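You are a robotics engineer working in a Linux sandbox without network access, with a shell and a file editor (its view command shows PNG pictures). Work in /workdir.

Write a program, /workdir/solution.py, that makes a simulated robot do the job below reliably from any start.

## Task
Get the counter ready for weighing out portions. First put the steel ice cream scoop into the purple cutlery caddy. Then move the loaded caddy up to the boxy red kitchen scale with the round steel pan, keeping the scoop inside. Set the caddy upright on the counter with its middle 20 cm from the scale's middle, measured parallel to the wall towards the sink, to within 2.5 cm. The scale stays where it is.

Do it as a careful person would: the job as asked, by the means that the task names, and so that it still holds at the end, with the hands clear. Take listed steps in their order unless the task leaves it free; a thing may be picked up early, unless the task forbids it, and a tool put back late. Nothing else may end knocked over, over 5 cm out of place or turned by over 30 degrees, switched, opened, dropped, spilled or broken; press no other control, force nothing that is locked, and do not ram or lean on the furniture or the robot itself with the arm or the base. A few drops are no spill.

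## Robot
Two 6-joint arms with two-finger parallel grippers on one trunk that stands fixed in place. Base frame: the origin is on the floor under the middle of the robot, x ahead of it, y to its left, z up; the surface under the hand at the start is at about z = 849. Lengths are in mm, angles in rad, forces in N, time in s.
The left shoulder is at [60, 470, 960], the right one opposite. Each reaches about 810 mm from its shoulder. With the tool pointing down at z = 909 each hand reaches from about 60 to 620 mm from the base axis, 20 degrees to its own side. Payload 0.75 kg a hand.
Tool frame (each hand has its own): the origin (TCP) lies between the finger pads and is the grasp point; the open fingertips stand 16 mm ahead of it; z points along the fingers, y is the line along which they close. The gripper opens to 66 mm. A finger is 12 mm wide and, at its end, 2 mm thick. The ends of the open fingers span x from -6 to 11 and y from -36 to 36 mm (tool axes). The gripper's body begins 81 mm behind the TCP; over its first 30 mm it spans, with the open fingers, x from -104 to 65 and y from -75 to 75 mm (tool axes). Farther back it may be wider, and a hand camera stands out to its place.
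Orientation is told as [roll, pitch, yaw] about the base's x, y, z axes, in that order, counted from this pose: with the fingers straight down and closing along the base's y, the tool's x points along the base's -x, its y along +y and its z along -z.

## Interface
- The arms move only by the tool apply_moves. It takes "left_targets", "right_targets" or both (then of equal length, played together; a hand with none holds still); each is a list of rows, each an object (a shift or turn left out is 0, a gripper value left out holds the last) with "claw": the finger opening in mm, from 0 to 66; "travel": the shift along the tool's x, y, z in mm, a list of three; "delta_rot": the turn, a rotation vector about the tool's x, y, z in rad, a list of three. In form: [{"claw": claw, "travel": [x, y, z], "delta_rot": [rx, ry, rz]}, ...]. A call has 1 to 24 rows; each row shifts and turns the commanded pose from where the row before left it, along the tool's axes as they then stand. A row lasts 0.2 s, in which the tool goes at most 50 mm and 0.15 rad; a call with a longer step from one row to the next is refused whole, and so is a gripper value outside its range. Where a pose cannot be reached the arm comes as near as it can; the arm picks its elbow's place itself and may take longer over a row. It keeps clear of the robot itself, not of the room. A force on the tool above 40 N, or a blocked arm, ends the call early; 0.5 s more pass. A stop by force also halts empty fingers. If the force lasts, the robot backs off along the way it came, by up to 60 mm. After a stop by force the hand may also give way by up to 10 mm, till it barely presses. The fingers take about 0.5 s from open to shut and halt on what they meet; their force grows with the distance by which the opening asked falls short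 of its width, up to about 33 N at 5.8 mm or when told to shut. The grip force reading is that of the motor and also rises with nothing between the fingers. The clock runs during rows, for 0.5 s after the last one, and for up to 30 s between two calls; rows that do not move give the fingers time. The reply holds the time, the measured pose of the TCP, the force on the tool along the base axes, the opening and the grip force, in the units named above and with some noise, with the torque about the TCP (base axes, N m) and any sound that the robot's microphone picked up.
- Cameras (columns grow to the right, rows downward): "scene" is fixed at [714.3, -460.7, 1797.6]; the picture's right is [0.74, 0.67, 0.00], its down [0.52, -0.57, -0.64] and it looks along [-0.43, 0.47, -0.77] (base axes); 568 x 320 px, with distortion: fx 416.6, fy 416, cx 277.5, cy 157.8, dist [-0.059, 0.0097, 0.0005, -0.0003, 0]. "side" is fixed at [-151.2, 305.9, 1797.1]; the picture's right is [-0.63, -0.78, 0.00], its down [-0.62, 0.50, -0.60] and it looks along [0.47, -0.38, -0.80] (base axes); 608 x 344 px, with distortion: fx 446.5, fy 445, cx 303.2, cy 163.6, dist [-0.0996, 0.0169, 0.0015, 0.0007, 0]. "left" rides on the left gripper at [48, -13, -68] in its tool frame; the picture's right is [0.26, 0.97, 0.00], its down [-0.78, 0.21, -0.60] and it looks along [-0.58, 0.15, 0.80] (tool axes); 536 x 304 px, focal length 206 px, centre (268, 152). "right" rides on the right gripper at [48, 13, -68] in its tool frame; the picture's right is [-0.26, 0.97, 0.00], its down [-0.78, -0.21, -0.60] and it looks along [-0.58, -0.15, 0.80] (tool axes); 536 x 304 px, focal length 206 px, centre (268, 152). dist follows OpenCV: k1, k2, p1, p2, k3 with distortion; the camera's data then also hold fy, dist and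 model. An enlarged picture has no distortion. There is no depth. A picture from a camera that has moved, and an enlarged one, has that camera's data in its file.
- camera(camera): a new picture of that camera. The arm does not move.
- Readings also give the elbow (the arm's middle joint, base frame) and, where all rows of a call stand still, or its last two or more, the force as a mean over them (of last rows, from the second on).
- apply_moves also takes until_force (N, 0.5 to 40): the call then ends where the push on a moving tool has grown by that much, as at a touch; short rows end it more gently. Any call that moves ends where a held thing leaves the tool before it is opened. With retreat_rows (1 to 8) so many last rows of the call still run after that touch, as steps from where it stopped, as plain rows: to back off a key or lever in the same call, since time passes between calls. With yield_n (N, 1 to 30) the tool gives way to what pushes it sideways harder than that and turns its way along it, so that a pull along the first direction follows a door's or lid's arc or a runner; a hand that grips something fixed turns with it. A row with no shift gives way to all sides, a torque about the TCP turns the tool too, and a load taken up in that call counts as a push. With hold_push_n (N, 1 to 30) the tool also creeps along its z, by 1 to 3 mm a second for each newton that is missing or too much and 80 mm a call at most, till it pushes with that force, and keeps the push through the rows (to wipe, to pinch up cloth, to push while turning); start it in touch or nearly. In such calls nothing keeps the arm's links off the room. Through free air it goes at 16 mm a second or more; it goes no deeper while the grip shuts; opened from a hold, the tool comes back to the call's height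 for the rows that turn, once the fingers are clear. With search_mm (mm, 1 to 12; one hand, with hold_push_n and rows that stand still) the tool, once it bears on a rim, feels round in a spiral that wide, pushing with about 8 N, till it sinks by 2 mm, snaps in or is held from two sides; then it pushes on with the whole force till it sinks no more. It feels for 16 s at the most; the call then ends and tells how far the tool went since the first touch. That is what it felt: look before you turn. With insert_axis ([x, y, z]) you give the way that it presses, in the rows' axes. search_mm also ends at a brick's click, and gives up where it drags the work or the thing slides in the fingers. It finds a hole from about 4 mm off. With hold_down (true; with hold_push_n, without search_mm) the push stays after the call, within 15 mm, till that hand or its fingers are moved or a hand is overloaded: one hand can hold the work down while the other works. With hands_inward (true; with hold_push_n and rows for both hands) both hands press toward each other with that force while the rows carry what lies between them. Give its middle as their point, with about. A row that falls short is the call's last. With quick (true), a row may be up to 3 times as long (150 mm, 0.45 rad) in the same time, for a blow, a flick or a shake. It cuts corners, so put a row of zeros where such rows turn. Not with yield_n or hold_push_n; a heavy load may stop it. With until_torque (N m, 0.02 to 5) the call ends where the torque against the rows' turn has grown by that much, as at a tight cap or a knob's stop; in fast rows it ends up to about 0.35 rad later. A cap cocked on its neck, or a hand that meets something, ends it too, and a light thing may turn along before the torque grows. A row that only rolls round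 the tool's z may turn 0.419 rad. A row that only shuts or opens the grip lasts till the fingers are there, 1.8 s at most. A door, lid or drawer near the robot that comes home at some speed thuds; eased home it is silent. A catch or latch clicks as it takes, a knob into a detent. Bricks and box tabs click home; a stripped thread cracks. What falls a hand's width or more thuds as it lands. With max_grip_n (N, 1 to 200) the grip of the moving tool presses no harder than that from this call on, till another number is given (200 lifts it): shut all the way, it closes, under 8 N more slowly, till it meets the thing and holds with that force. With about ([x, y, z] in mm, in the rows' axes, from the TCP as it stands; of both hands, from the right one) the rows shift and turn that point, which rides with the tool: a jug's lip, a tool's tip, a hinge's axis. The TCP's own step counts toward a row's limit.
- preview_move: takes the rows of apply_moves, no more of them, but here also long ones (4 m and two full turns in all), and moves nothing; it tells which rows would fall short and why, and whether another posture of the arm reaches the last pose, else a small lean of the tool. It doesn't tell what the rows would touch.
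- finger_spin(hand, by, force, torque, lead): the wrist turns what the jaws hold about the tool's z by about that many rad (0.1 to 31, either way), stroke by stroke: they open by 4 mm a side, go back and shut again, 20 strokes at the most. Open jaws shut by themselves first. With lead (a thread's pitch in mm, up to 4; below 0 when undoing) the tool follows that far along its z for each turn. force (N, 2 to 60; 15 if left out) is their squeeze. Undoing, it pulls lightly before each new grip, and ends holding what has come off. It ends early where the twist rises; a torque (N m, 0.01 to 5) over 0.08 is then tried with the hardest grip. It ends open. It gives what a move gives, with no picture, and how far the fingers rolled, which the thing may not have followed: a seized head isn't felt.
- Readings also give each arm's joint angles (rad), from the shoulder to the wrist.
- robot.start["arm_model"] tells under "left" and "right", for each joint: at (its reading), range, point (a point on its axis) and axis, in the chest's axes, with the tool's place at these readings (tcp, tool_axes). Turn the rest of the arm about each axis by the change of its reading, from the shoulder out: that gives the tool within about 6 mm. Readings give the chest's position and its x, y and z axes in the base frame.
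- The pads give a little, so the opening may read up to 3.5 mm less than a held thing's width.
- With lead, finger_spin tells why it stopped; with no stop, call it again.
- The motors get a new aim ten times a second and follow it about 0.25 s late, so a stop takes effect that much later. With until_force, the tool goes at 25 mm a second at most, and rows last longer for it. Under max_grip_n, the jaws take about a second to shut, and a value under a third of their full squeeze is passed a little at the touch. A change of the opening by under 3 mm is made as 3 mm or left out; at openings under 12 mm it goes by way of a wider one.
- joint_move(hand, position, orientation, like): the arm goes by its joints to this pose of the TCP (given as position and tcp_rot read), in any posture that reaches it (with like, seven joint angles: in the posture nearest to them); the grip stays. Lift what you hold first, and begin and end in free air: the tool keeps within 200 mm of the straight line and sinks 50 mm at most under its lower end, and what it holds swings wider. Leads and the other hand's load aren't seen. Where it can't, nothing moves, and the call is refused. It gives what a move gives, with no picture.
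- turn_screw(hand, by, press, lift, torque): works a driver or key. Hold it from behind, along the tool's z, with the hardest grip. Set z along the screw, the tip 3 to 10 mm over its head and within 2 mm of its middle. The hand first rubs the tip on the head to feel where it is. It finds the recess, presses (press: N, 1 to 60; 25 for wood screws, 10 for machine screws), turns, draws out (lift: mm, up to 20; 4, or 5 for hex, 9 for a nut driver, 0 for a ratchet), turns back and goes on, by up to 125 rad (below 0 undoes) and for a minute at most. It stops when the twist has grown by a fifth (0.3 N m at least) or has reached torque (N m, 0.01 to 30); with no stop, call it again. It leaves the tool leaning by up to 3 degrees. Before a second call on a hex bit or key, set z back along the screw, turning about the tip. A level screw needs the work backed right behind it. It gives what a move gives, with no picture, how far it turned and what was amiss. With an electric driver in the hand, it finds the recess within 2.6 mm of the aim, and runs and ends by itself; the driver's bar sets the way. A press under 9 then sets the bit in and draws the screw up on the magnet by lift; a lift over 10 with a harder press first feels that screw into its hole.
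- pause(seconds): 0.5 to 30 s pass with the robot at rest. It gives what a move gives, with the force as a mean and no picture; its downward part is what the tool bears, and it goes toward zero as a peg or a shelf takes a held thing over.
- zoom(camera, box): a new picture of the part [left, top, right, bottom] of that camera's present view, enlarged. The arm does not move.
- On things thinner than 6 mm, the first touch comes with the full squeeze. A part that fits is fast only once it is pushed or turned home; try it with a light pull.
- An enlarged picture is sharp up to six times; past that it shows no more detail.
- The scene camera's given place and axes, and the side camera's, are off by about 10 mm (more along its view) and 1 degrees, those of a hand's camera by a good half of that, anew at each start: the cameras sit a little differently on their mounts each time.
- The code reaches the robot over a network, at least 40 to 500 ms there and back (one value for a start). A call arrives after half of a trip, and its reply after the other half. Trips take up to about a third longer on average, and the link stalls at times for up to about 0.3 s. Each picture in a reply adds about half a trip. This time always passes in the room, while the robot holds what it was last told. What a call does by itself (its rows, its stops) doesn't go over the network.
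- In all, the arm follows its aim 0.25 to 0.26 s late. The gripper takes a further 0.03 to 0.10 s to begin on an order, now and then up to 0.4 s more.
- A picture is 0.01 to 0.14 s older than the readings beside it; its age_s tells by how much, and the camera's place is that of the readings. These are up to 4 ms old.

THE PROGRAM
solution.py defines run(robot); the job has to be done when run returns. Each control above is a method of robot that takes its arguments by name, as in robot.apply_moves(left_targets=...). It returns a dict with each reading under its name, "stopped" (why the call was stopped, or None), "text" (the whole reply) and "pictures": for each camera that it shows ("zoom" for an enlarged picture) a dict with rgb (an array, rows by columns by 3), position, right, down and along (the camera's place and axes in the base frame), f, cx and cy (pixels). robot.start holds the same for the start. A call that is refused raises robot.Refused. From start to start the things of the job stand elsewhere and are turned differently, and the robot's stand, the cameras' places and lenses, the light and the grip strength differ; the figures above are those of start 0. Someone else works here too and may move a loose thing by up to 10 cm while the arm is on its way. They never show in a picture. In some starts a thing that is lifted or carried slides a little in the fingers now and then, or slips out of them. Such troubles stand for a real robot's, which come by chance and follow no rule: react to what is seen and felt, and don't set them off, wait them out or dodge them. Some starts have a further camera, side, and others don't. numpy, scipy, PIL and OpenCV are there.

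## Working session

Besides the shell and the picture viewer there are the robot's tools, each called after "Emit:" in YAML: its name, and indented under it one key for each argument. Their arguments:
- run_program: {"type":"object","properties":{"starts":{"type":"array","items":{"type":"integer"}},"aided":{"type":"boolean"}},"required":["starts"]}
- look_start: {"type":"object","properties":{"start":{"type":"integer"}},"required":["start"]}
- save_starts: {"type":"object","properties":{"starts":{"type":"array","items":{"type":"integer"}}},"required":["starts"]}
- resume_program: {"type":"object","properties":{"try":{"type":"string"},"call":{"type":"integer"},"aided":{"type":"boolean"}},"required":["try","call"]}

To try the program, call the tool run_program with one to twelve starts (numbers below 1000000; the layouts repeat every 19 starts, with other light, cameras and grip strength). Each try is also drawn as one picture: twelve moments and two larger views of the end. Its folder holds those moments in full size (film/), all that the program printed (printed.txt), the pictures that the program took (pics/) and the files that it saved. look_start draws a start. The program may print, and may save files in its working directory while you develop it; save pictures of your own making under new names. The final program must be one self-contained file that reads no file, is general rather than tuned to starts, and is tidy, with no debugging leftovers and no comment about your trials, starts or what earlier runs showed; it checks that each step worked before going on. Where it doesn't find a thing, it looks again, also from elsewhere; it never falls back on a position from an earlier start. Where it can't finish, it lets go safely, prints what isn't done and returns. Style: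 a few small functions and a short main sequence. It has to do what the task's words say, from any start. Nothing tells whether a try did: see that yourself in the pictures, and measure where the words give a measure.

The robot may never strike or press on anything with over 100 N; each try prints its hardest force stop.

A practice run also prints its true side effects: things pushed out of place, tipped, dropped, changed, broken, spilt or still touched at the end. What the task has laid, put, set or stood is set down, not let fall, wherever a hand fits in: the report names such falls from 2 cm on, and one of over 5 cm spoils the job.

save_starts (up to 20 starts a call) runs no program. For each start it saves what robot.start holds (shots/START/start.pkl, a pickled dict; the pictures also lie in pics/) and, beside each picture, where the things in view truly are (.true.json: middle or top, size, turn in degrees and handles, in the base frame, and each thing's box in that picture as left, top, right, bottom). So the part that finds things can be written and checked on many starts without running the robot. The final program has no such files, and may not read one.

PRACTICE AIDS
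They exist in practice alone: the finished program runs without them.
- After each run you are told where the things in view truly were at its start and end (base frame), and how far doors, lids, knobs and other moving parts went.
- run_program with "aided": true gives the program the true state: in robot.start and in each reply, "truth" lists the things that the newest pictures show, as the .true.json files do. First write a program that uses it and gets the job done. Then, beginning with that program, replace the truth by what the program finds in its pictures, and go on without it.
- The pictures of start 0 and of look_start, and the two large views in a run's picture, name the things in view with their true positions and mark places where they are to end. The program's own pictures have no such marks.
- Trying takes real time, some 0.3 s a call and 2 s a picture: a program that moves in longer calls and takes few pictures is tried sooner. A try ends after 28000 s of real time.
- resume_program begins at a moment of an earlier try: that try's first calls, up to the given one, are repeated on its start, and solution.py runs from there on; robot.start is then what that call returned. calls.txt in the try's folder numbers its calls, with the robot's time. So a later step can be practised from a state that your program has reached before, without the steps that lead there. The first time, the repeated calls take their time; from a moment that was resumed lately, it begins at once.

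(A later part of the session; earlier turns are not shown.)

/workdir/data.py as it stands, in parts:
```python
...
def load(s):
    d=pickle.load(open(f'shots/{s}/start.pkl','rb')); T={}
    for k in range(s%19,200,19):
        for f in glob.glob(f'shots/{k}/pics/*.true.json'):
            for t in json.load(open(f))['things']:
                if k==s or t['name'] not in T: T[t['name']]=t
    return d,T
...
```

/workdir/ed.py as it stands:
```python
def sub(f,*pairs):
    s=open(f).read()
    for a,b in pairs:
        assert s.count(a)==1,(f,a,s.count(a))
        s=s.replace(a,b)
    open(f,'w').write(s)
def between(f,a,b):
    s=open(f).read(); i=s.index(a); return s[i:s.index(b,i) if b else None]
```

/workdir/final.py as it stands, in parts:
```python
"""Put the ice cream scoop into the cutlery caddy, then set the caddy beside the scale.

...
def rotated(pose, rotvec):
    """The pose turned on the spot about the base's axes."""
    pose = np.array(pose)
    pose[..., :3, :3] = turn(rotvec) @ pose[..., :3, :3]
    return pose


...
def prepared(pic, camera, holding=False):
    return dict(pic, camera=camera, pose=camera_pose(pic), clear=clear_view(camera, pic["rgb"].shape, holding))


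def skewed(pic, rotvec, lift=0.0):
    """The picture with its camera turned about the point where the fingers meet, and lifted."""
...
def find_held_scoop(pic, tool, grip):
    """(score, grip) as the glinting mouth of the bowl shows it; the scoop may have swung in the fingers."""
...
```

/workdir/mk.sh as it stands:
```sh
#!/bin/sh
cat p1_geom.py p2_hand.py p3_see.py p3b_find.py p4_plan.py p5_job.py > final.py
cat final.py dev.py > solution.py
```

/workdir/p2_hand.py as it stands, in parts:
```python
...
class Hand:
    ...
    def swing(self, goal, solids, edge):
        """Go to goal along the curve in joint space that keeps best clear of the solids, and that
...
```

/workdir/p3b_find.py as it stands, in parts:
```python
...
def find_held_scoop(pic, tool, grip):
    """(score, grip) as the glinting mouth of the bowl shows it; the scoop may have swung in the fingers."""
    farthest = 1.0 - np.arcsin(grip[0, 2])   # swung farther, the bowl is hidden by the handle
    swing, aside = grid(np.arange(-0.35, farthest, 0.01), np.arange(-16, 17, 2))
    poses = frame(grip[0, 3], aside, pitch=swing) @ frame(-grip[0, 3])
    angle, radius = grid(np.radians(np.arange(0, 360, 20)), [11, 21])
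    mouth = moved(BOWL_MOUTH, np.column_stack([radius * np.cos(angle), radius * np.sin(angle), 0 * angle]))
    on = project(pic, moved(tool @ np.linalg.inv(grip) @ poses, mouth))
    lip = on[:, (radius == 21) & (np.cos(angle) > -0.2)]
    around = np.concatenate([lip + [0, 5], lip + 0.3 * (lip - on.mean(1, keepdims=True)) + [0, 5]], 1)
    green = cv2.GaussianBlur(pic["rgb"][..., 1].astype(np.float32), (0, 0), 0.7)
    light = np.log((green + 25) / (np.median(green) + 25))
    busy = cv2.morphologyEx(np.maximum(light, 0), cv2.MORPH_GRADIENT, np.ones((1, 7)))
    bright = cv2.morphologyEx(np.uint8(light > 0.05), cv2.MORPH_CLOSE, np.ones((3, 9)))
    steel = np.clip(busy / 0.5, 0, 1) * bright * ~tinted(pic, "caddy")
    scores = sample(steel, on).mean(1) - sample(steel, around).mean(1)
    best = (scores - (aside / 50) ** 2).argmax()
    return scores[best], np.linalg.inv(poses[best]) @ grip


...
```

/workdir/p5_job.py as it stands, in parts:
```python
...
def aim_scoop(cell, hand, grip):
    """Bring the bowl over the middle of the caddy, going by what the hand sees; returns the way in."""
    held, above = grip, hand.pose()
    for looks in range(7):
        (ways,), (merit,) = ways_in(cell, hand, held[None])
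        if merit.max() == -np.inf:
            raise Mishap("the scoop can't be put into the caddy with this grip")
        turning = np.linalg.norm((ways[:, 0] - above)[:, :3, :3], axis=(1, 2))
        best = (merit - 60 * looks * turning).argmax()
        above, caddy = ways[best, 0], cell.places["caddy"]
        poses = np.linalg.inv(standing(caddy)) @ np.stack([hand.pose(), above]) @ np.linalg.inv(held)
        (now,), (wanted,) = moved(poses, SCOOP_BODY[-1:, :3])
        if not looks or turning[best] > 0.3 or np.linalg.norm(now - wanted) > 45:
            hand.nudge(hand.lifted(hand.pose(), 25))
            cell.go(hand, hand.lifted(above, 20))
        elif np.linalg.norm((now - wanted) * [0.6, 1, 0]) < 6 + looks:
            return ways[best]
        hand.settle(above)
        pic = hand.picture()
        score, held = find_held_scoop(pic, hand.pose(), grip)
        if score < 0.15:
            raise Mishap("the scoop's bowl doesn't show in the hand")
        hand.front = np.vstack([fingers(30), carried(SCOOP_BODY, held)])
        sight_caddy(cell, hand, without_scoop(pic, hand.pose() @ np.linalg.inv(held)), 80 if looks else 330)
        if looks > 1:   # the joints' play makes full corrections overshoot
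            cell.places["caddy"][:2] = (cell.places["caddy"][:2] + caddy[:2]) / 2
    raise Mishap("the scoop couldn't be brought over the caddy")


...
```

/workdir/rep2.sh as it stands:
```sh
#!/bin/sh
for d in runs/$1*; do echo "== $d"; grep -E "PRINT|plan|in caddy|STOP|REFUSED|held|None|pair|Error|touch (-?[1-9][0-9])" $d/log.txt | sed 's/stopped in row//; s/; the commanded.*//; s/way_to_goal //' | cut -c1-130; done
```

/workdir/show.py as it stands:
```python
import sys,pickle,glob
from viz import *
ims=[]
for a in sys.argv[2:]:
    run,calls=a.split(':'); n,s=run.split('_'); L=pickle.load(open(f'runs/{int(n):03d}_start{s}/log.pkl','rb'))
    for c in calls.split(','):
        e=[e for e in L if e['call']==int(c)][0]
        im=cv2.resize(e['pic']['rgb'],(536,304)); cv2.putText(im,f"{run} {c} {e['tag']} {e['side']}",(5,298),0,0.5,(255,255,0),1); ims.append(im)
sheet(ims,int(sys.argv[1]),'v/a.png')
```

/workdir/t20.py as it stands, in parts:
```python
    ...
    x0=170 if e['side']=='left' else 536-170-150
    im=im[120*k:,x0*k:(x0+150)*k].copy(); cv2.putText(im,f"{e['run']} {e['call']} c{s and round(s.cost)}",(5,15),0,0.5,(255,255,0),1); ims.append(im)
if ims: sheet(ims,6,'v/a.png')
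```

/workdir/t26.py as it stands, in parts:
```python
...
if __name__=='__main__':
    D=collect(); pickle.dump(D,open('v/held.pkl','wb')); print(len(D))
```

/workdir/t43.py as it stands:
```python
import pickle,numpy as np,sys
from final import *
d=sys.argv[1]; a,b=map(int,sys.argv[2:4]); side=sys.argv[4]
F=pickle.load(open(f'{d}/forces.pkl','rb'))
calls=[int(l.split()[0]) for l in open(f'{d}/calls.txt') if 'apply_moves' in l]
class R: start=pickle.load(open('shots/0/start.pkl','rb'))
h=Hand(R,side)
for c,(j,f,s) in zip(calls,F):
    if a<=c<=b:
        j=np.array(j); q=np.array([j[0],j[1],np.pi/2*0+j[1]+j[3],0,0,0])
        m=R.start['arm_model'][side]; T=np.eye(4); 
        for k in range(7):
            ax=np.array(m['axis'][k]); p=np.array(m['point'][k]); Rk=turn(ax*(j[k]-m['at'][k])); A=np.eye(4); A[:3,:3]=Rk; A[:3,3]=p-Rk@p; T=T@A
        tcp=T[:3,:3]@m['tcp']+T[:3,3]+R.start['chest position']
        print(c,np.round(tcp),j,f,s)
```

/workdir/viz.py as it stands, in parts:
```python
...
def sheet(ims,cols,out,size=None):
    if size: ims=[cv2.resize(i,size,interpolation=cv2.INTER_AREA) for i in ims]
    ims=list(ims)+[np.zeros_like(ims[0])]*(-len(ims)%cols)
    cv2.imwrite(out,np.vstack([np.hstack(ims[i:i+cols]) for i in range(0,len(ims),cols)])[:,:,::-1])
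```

```bash
cd /workdir && for s in 72 65 66 75; do ./rep2.sh 025_start$s | grep -v pair; done
```

```text
== runs/025_start72
plan left [-20,0,6] [-0.64,0,-0.77] x [1,0,-1] [[448,0.5],[117.2,0.9]]
77 PRINT Trying again: the fingers didn't close on the scoop's handle
plan left [-45,0,10] [-0.64,-0.13,-0.75] x [1,0,-1] [[448,0.5],[115.8,0.9]]
plan right [-62,0,6] [0.5,0,-0.87] x [-1,0,0] None
142 STOP  6 (right hand): the held thing left the tool
142 PRINT Trying again:  6 (right hand): the held thing left the tool
plan right [-62,0,10] [0.5,-0.15,-0.85] x [-1,0,0] None
177 aim_scoop right held 0.52 swing 3 ('bowl-caddy',[5,-2])
197 in caddy True [67,32,1005] ('herr',[3,-4,4],'S[487,-136,931] y-157 t56 C[468,-150,915] y-1 t0')
plan right [-20,44,957] [0.34,0,-0.94] x [1,0,0]  [-14,-194,0]
239 in caddy True [58,34,990] ('herr',[2,0,-8],'S[470,-329,929] y-157 t54 C[455,-341,915] y-1 t0')
247 PRINT Done: the scoop is in the caddy,and the caddy stands by the scale.
== runs/025_start65
plan left [-45,0,7] [-0.26,0.17,-0.95] x [-1,0,0] [[458,0.2],[146.8,1]]
40 STOP  6 (left hand): the held thing left the tool
40 PRINT Trying again:  6 (left hand): the held thing left the tool
plan left [-20,0,8] [0.26,0.17,-0.95] x [-1,0,0] [[458,0.5],[177.2,0.9]]
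69 STOP  4 (left hand): the force on the tool passed its limit at 40 N (the readings [-5.7,2.4,1.6] [-0.4,1.2,0.8]
69 PRINT Trying again:  4 (left hand): the force on the tool passed its limit at 40 N (the readings are from after the stop)
plan left [-45,0,8] [0,0.31,-0.95] x [-1,0,0] [[428,0.2],[203.4,1]]
plan left [-45,0,4] [-0.26,0,-0.97] x [-1,0,0] [[458,0.2],[116.7,1]]
plan right [-62,0,6] [0.64,0,-0.77] x [-1,0,-1] None
196 aim_scoop right held 0.72 swing 0 ('bowl-caddy',[-23,0])
198 aim_scoop right held 0.73 swing 0 ('bowl-caddy',[-16,5])
216 in caddy True [-57,33,1010] ('herr',[-21,2,26],'S[547,-179,925] y-21 t130 C[548,-186,915] y1 t0')
plan right [-66,0,957] [0,0.17,-0.98] x [0,-1,0]  [26,-99,0]
255 in caddy True [-65,33,1019] ('herr',[-25,6,36],'S[569,-279,925] y-22 t131 C[569,-285,915] y1 t0')
266 PRINT Done: the scoop is in the caddy,and the caddy stands by the scale.
== runs/025_start66
plan left [-62,0,6] [0.5,0,-0.87] x [-1,0,0] None
40 STOP  6 (left hand): the held thing left the tool
40 PRINT Trying again:  6 (left hand): the held thing left the tool
plan left [-62,0,6] [0.5,0,-0.87] x [-1,0,0] None
79 aim_scoop left held 0.28 swing 15 ('bowl-caddy',[62,-24])
84 aim_scoop left held 0.29 swing 15 ('bowl-caddy',[27,-3])
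99 aim_scoop left held 0.26 swing 21 ('bowl-caddy',[64,-11])
114 aim_scoop left held 0.44 swing 5 ('bowl-caddy',[72,-24])
114 aim_scoop left caddy None
123 look caddy right caddy None
129 aim_scoop left held 0.44 swing 3 ('bowl-caddy',[107,-28])
139 insert_scoop touch -17
164 in caddy False  
plan left [-62,0,6] [0.64,0,-0.77] x [-1,0,-1] None
195 aim_scoop left held 0.22 swing 11 ('bowl-caddy',[-7,-23])
197 aim_scoop left held 0.21 swing 11 ('bowl-caddy',[5,0])
202 aim_scoop left held 0.22 swing 13 ('bowl-caddy',[1,7])
208 insert_scoop touch 11
223 in caddy True [65,33,1019] ('herr',[2,5,4],'S[306,-25,938] y-138 t68 C[277,-52,915] y13 t0')
plan right [0,44,957] [0.5,0,-0.87] x [1,0,0]  [210,-262,0]
258 move_caddy touch 23
269 in caddy True [54,31,983] ('herr',[10,1,-3],'S[492,-311,924] y-139 t48 C[491,-315,915] y14 t0')
277 PRINT Done: the scoop is in the caddy,and the caddy stands by the scale.
== runs/025_start75
plan left [-45,0,3] [0,0,-1] x [-1,0,0] [[468,0.5],[204.4,-0.9]]
42 STOP  12 (left hand): the held thing left the tool
42 PRINT Trying again:  12 (left hand): the held thing left the tool
plan left [-20,0,7] [-0.5,-0.15,-0.85] x [-1,0,0] [[498,0.8],[208.4,0.6]]
plan left [-62,0,6] [0.5,0,-0.87] x [-1,0,0] None
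105 STOP  6 (left hand): the held thing left the tool
105 PRINT Trying again:  6 (left hand): the held thing left the tool
plan left [-62,0,6] [0.5,0,-0.87] x [-1,0,0] None
131 STOP  1 (left hand): the force on the tool passed its limit at 40 N (the readings [2.5,-3.9,0.6] [-1.9,2.2,-4.5]
131 PRINT Trying again:  1 (left hand): the force on the tool passed its limit at 40 N (the readings are from after the stop)
plan left [-62,0,6] [0.5,0,-0.87] x [-1,0,0] None
166 aim_scoop left held 0.53 swing 1 ('bowl-caddy',[18,6])
168 aim_scoop left held 0.58 swing 2 ('bowl-caddy',[-1,2])
188 in caddy True [-56,38,992] ('herr',[9,3,10],'S[445,-17,925] y-22 t131 C[446,-23,915] y2 t0')
plan right [-66,0,957] [0,0.17,-0.98] x [0,-1,0]  [93,-86,0]
227 in caddy True [-53,31,995] ('herr',[2,-7,12],'S[547,-99,924] y-23 t131 C[547,-103,915] y2 t0')
238 PRINT Done: the scoop is in the caddy,and the caddy stands by the scale.
```

```bash
cd /workdir && sed -n 4,62p runs/025_start66/log.txt | cut -c1-150; python show.py 3 25_66:79,84,99,114,123,129,195,197,202
```

```text
22 over scoop left scoop 0.52 ('e',[2,4,-1])
25 look scoop left scoop 0.72 ('e',[6,2,-1])
plan left [-62,0,6] [0.5,0,-0.87] x [-1,0,0] None
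29 pick_scoop left scoop 0.67 ('e',[36,-3,-1])
31 pick_scoop l claw 56 w55.9 [343,164,920] lag-6 S[399,144,862] y-11 t0 C[309,-53,915] y0 t0
38 pick_scoop touch 0
39 pick_scoop l claw 0 w26.3 [346,159,868] lag-3 S[399,143,862] y-11 t1 C[309,-53,915] y0 t0
40 STOP stopped in row 6 (left hand): the held thing left the tool; the commanded pose is now the  [3.1,-4.5,3.2] [0.5,2.1,0.6]
40 PRINT Trying again: stopped in row 6 (left hand): the held thing left the tool; the commanded pose is now the measured one
41 let_go l claw 0 w0.0 [342,162,923] lag-0 S[389,152,862] y-11 t1 C[309,-53,915] y0 t0
49 look caddy right caddy (('e',[8,-3,0]),'sh0.98 c8')
54 look scoop left scoop 0.72 ('e',[6,4,-1])
plan left [-62,0,6] [0.5,0,-0.87] x [-1,0,0] None
58 pick_scoop left scoop 0.67 ('e',[37,-1,-1])
60 pick_scoop l claw 56 w55.6 [335,172,917] lag-6 S[389,152,862] y-11 t1 C[309,-53,915] y0 t0
66 pick_scoop touch -0
67 pick_scoop l claw 0 w26.3 [336,171,868] lag-1 S[389,154,862] y-13 t1 C[309,-53,915] y0 t0
79 aim_scoop left held 0.28 swing 15 ('bowl-caddy',[62,-24])
79 aim_scoop left caddy (('e',[6,3,-1]),'sh0.41 c8')
84 aim_scoop left held 0.29 swing 15 ('bowl-caddy',[27,-3])
84 aim_scoop left caddy (('e',[4,9,0]),'sh0.92 c3')
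91 look caddy right caddy (('e',[5,6,0]),'sh0.98 c7')
93 look caddy right caddy (('e',[4,9,0]),'sh0.92 c3')
99 aim_scoop left held 0.26 swing 21 ('bowl-caddy',[64,-11])
99 aim_scoop left caddy (('e',[5,9,0]),'sh0.64 c5')
106 look caddy right caddy (('e',[4,3,0]),'sh0.98 c7')
108 look caddy right caddy (('e',[4,15,0]),'sh0.64 c5')
114 aim_scoop left held 0.44 swing 5 ('bowl-caddy',[72,-24])
114 aim_scoop left caddy None
121 look caddy right caddy (('e',[6,6,0]),'sh0.98 c6')
123 look caddy right caddy None
129 aim_scoop left held 0.44 swing 3 ('bowl-caddy',[107,-28])
129 aim_scoop left caddy (('e',[8,8,-1]),'sh0.35 c4')
139 insert_scoop touch -17
140 insert_scoop l claw 45 w44.7 [362,-5,980] lag-4 S[382,-20,861] y-63 t177 C[276,-53,915] y13 t0
149 look caddy right caddy (('e',[8,4,1]),'sh0.98 c10')
149 look caddy right caddy (('e',[8,4,1]),'sh0.98 c10')
149 look caddy right handle 0.52 [221,-32,1010]
154 scoop_is_in_caddy left caddy (('e',[5,6,1]),'sh0.98 c9')
154 scoop_is_in_caddy left handle 0.08 [328,-72,993]
159 scoop_is_in_caddy right caddy (('e',[9,-2,0]),'sh0.98 c9')
159 scoop_is_in_caddy right handle 0.35 [232,-17,1005]
164 scoop_is_in_caddy left caddy (('e',[4,7,1]),'sh0.98 c8')
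164 scoop_is_in_caddy left handle 0.14 [222,-104,1021]
164 in caddy False  
167 look scoop left scoop 0.33 ('e',[47,342,-117])
170 over scoop left scoop 0.55 ('e',[-5,21,-3])
173 look scoop left scoop 0.69 ('e',[1,9,-3])
plan left [-62,0,6] [0.64,0,-0.77] x [-1,0,-1] None
177 pick_scoop left scoop 0.63 ('e',[-7,8,0])
180 pick_scoop l claw 56 w55.6 [347,40,914] lag-8 S[382,-20,861] y-63 t177 C[276,-53,915] y13 t0
185 pick_scoop touch -3
186 pick_scoop l claw 0 w26.3 [346,40,865] lag-2 S[382,-21,861] y-62 t176 C[276,-53,915] y13 t0
195 aim_scoop left held 0.22 swing 11 ('bowl-caddy',[-7,-23])
195 aim_scoop left caddy (('e',[3,11,-1]),'sh0.58 c8')
197 aim_scoop left held 0.21 swing 11 ('bowl-caddy',[5,0])
197 aim_scoop left caddy (('e',[3,12,-1]),'sh0.38 c6')
202 aim_scoop left held 0.22 swing 13 ('bowl-caddy',[1,7])
202 aim_scoop left caddy (('e',[3,12,-1]),'sh0.28 c10')Traceback (most recent call last):
  File "/workdir/show.py", line 7, in <module>
    e=[e for e in L if e['call']==int(c)][0]
      ~~~~~~~~~~~~~~~~~~~~~~~~~~~~~~~~~~~^^^
IndexError: list index out of range
```

View /workdir/v/a.png

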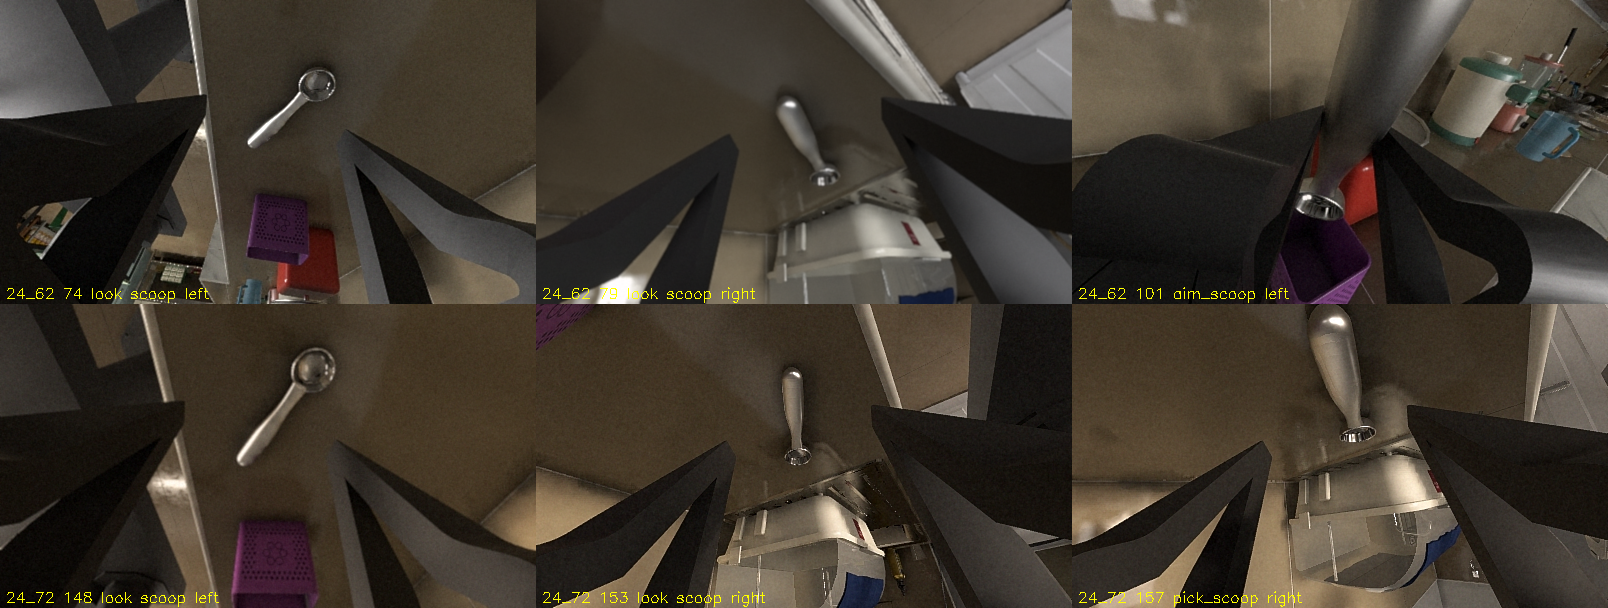

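```bash
cd /workdir && python show.py 3 25_66:79,84,99,114,129,195,197,202,58
```

```text
(no output)
```

View /workdir/v/a.png

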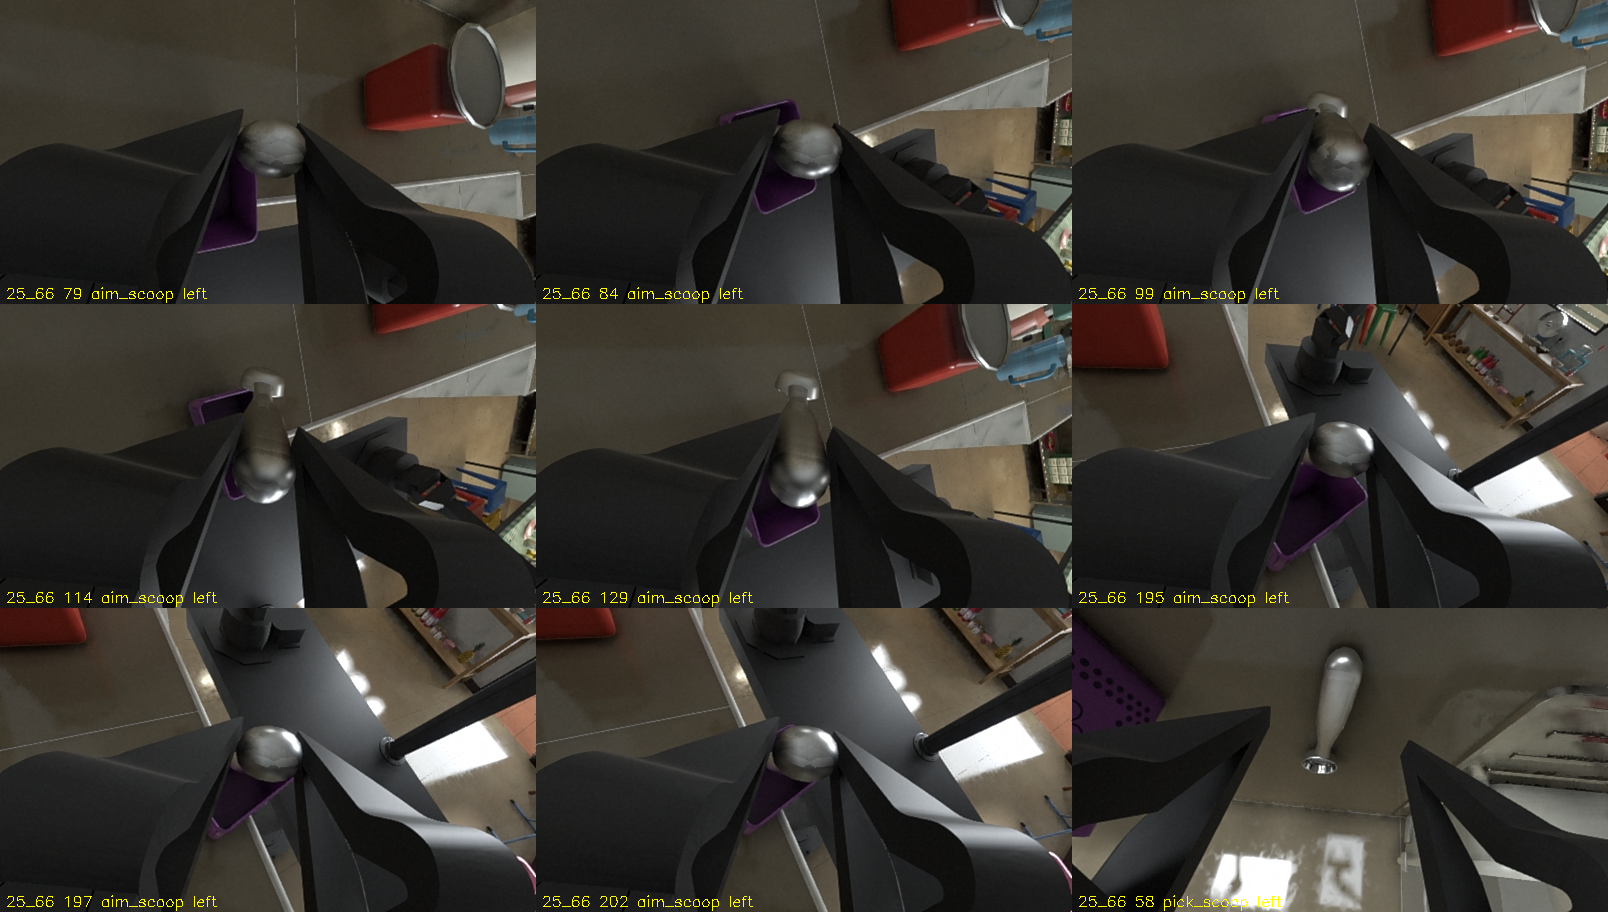

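```bash
cd /workdir && cat > t44.py <<'EOF'
import pickle,glob,numpy as np
from final import *
from viz import sheet
D=[]
for f in sorted(glob.glob('runs/01[2-9]*/log.pkl')+glob.glob('runs/02*/log.pkl')):
    try: L=pickle.load(open(f,'rb'))
    except Exception as e: continue
    for e in L:
        if 'grip' in e and 'ice cream scoop' in e['T']:
            e['run']=f[6:8]+'_'+f.split('start')[1].split('/')[0]; D.append(e)
print(len(D))
for e in D:
    t=e['T']['ice cream scoop']; c=np.array(t['centre'],float); u=c-t['handles'][0]; u/=np.linalg.norm(u)
    tool=rotated(e['pose'],e['skew']); a=tool[:3,:3].T@u; p=tool[:3,:3].T@(c-tool[:3,3])
    e['ang']=np.degrees(np.arctan2(-a[0],a[2])); e['lean']=np.degrees(np.arcsin(e['grip'][0,2])); e['along']=-p@a
    e['swing']=90-e['lean']-e['ang']
pickle.dump(D,open('held.pkl','wb'))
print(np.round(np.percentile([e['swing'] for e in D],[0,5,25,50,75,90,95,100])),np.round(np.percentile([e['along'] for e in D],[0,5,25,50,75,90,95,100])))
D.sort(key=lambda e:e['ang'])
ims=[]
for e in D[:30]+D[30::5][:30]:
    im=e['pic']['rgb'][10:250,188:348].copy()
    cv2.putText(im,f"{e['run']} {e['call']}",(2,12),0,0.42,(255,255,0),1); cv2.putText(im,f"a{e['ang']:.0f} x{e['along']:.0f}",(2,234),0,0.42,(255,255,0),1); ims.append(im)
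sheet(ims,12,'v/a.png')
EOF
python t44.py
```

```text
274
[-10.  -5.  -2.   0.   2.   5.  11.  58.] [-89. -87. -72. -65. -54. -41. -36. -10.]
```

View /workdir/v/a.png

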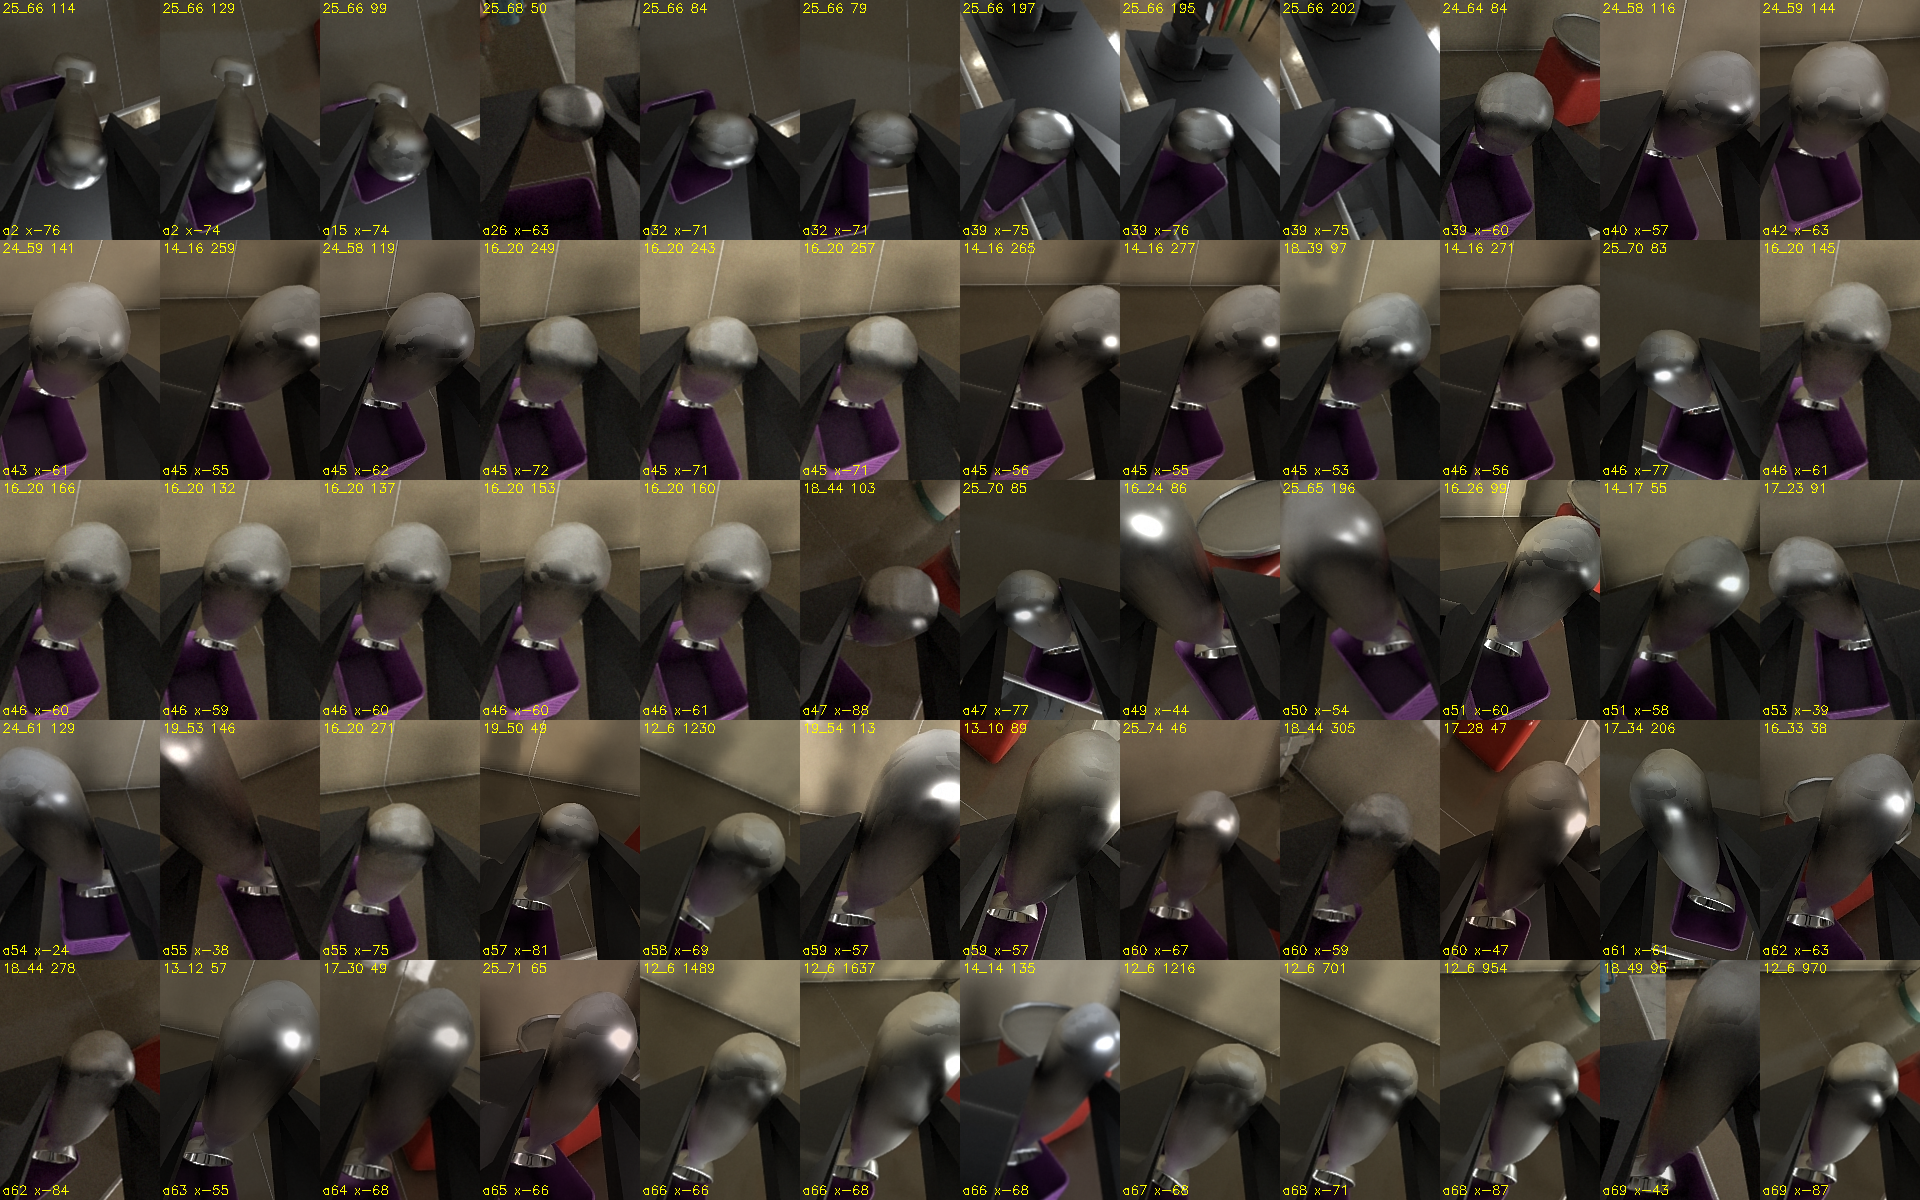

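```bash
cd /workdir && cat > t45.py <<'EOF'
import pickle,numpy as np
from final import *
D=pickle.load(open('held.pkl','rb')); D.sort(key=lambda e:e['ang']); R=[]
for e in D:
    pic=skewed(prepared(e['pic'],e['side'],True),e['skew']); tool=rotated(e['pose'],e['skew'])
    s,held=find_held_scoop(pic,tool,e['grip']); a=np.linalg.inv(held)[:3,0]; ang=np.degrees(np.arctan2(-a[0],a[2]))
    R.append((s,e['ang'],ang,e['run'],e['call'],e['along'],e['swing']))
f=lambda r:f"{r[3]}:{r[4]} s{r[0]:.2f} a{r[1]:.0f}/{r[2]:.0f}"
print(' | '.join(f(r) for r in R[:24])); print()
print(' | '.join(f(r) for r in sorted(R[9:])[:24]))
print(np.round(np.percentile([r[0] for r in R[9:]],[5,25,50,75]),2))
print(sorted({(r[3],round(r[6]/4)*4,round(r[5]/4)*4) for r in R if r[6]>8}))
EOF
python t45.py; ./rep2.sh 025_start68 | head -8
```

```text
25_66:114 s0.44 a2/55 | 25_66:129 s0.44 a2/57 | 25_66:99 s0.26 a15/39 | 25_68:50 s0.14 a26/57 | 25_66:84 s0.29 a32/45 | 25_66:79 s0.28 a32/45 | 25_66:197 s0.21 a39/39 | 25_66:195 s0.22 a39/39 | 25_66:202 s0.22 a39/37 | 24_64:84 s0.17 a39/41 | 24_58:116 s0.46 a40/43 | 24_59:144 s0.43 a42/43 | 24_59:141 s0.38 a43/43 | 14_16:259 s0.63 a45/48 | 24_58:119 s0.73 a45/47 | 16_20:249 s0.58 a45/47 | 16_20:243 s0.55 a45/47 | 16_20:257 s0.59 a45/47 | 14_16:265 s0.61 a45/48 | 14_16:277 s0.61 a45/48 | 18_39:97 s0.67 a45/47 | 14_16:271 s0.63 a46/48 | 25_70:83 s0.77 a46/50 | 16_20:145 s0.68 a46/48

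18_44:103 s0.13 a47/43 | 24_64:84 s0.17 a39/41 | 14_14:91 s0.24 a65/62 | 14_14:135 s0.26 a66/62 | 14_14:49 s0.29 a60/57 | 14_14:178 s0.30 a62/57 | 12_6:538 s0.35 a71/72 | 14_14:42 s0.36 a60/59 | 12_6:775 s0.37 a70/73 | 12_6:269 s0.37 a70/72 | 12_6:1554 s0.38 a69/69 | 24_59:141 s0.38 a43/43 | 19_51:90 s0.38 a54/53 | 12_6:551 s0.38 a69/72 | 12_6:295 s0.38 a70/72 | 12_6:282 s0.38 a70/72 | 19_51:93 s0.39 a54/54 | 12_6:1687 s0.39 a70/71 | 12_6:1202 s0.39 a69/72 | 12_6:808 s0.39 a70/73 | 12_6:792 s0.39 a71/73 | 12_6:511 s0.40 a71/73 | 12_6:1703 s0.40 a69/69 | 12_6:1248 s0.40 a58/62
[0.38 0.46 0.54 0.63]
[('12_6', 12, -84), ('12_6', 12, -80), ('12_6', 12, -68), ('14_17', 8, -60), ('18_44', 24, -88), ('24_58', 8, -56), ('24_64', 12, -60), ('25_66', 12, -76), ('25_66', 28, -72), ('25_66', 44, -76), ('25_66', 56, -72), ('25_66', 60, -76), ('25_68', 44, -64), ('25_70', 12, -76), ('25_70', 16, -76)]
== runs/025_start68
plan left [-62,0,9] [0.34,0.16,-0.93] x [-1,0,0] None
50 aim_scoop left held 0.14 swing 13 ('bowl-caddy',[-27,-82])
50 PRINT Trying again: the scoop's bowl doesn't show in the hand
79 in caddy False  
plan left [-62,0,9] [0.34,0.16,-0.93] x [-1,0,0] None
106 aim_scoop left held 0.54 swing -2 ('bowl-caddy',[6,7])
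113 insert_scoop touch -13
```

```bash
cd /workdir && cat > e1.py <<'EOF'
from ed import *
sub('p3b_find.py',("""    return scores[best], np.linalg.inv(poses[best]) @ grip""",
"""    doubtful = swing[best] > farthest - 0.28   # there the handle's end can pass for the bowl
    return scores[best] - 0.17 * doubtful, np.linalg.inv(poses[best]) @ grip"""))
sub('p5_job.py',("if score < 0.15:","if score < 0.18:"))
EOF
python e1.py && ./mk.sh; awk '$1>=55 && $1<=75' runs/025_start65/log.txt | cut -c1-140;  python t43.py runs/025_start65 62 71 left; awk '$1>=120 && $1<=135' runs/025_start75/log.txt | cut -c1-140;  python t43.py runs/025_start75 124 133 left
```

```text
58 pick_scoop left scoop 0.67 ('e',[-2,-7,3])
60 pick_scoop l claw 56 w56.0 [618,220,914] lag-9 S[617,195,862] y-101 t0 C[551,-187,915] y0 t0
65 pick_scoop touch 0
66 pick_scoop l claw 0 w25.2 [618,215,869] lag-7 S[615,195,862] y-100 t3 C[551,-187,915] y0 t0
69 STOP stopped in row 4 (left hand): the force on the tool passed its limit at 40 N (the readings [-5.7,2.4,1.6] [-0.4,1.2,0.8]
69 PRINT Trying again: stopped in row 4 (left hand): the force on the tool passed its limit at 40 N (the readings are from after the stop); 
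62 [619. 215. 883.] [ 0.36   0.895  0.     0.768  0.22   1.265 -1.438] [7.4, -1.4, 6.6] None
63 [618. 215. 874.] [ 0.361  0.899  0.     0.789  0.22   1.241 -1.44 ] [5.4, -0.8, 7.7] None
64 [619. 215. 871.] [ 0.36   0.902  0.     0.796  0.222  1.229 -1.443] [21.1, -6.9, 13.0] None
65 [619. 215. 871.] [ 0.36   0.902  0.     0.796  0.223  1.23  -1.443] [-2.7, 2.0, 7.3] None
66 [618. 215. 869.] [ 0.36   0.906  0.     0.794  0.223  1.232 -1.445] [-18.6, 7.8, 0.8] None
67 [617. 215. 933.] [ 0.361  0.909  0.     0.572  0.213  1.459 -1.395] [-29.7, 11.1, -6.4] None
69 [594. 189. 930.] [ 0.431  0.883  0.     0.623  0.164  1.463 -1.089] [-5.7, 2.4, 1.6] stopped in row 4 (left hand): the force on the tool passed its limit at 40 N (the readings are from after the stop); the commanded pose is now the measured one
70 [587. 191. 930.] [ 0.431  0.885  0.     0.616  0.166  1.506 -1.082] [3.6, -0.3, -6.8] None
120 look scoop left scoop 0.68 ('e',[6,-1,-2])
124 pick_scoop left scoop 0.58 ('e',[-11,-22,1])
126 pick_scoop l claw 56 w55.8 [462,173,912] lag-4 S[502,219,862] y38 t1 C[453,-26,915] y0 t0
130 pick_scoop touch 3
131 STOP stopped in row 1 (left hand): the force on the tool passed its limit at 40 N (the readings [2.5,-3.9,0.6] [-1.9,2.2,-4.5]
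131 PRINT Trying again: stopped in row 1 (left hand): the force on the tool passed its limit at 40 N (the readings are from after the stop);
132 let_go l claw 36 w35.8 [463,176,871] lag0 S[504,218,862] y38 t1 C[453,-26,915] y0 t0
125 [461. 173. 912.] [ 0.853  0.494  0.     1.473 -0.621  1.161  1.707] [-3.9, 2.6, 4.0] None
126 [461. 173. 912.] [ 0.852  0.494  0.     1.473 -0.621  1.157  1.698] [-3.1, 2.2, 4.3] None
127 [467. 172. 895.] [ 0.846  0.524  0.     1.484 -0.639  1.112  1.735] [-0.3, -3.5, 4.9] None
128 [464. 174. 879.] [ 0.846  0.543  0.     1.508 -0.646  1.084  1.758] [3.3, -2.6, 6.0] None
129 [464. 174. 871.] [ 0.846  0.555  0.     1.517 -0.653  1.068  1.772] [1.4, -2.5, 7.8] None
130 [464. 174. 871.] [ 0.846  0.555  0.     1.517 -0.653  1.068  1.768] [-4.9, 4.3, 8.0] None
131 [463. 176. 871.] [ 0.846  0.555  0.     1.52  -0.654  1.075  1.765] [2.5, -3.9, 0.6] stopped in row 1 (left hand): the force on the tool passed its limit at 40 N (the readings are from after the stop); the commanded pose is now the measured one
132 [463. 176. 872.] [ 0.846  0.553  0.     1.52  -0.654  1.073  1.766] [2.9, -5.1, 2.2] None
133 [461. 178. 887.] [ 0.846  0.531  0.     1.499 -0.63   1.129  1.714] [-1.0, 1.2, -8.9] None
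```

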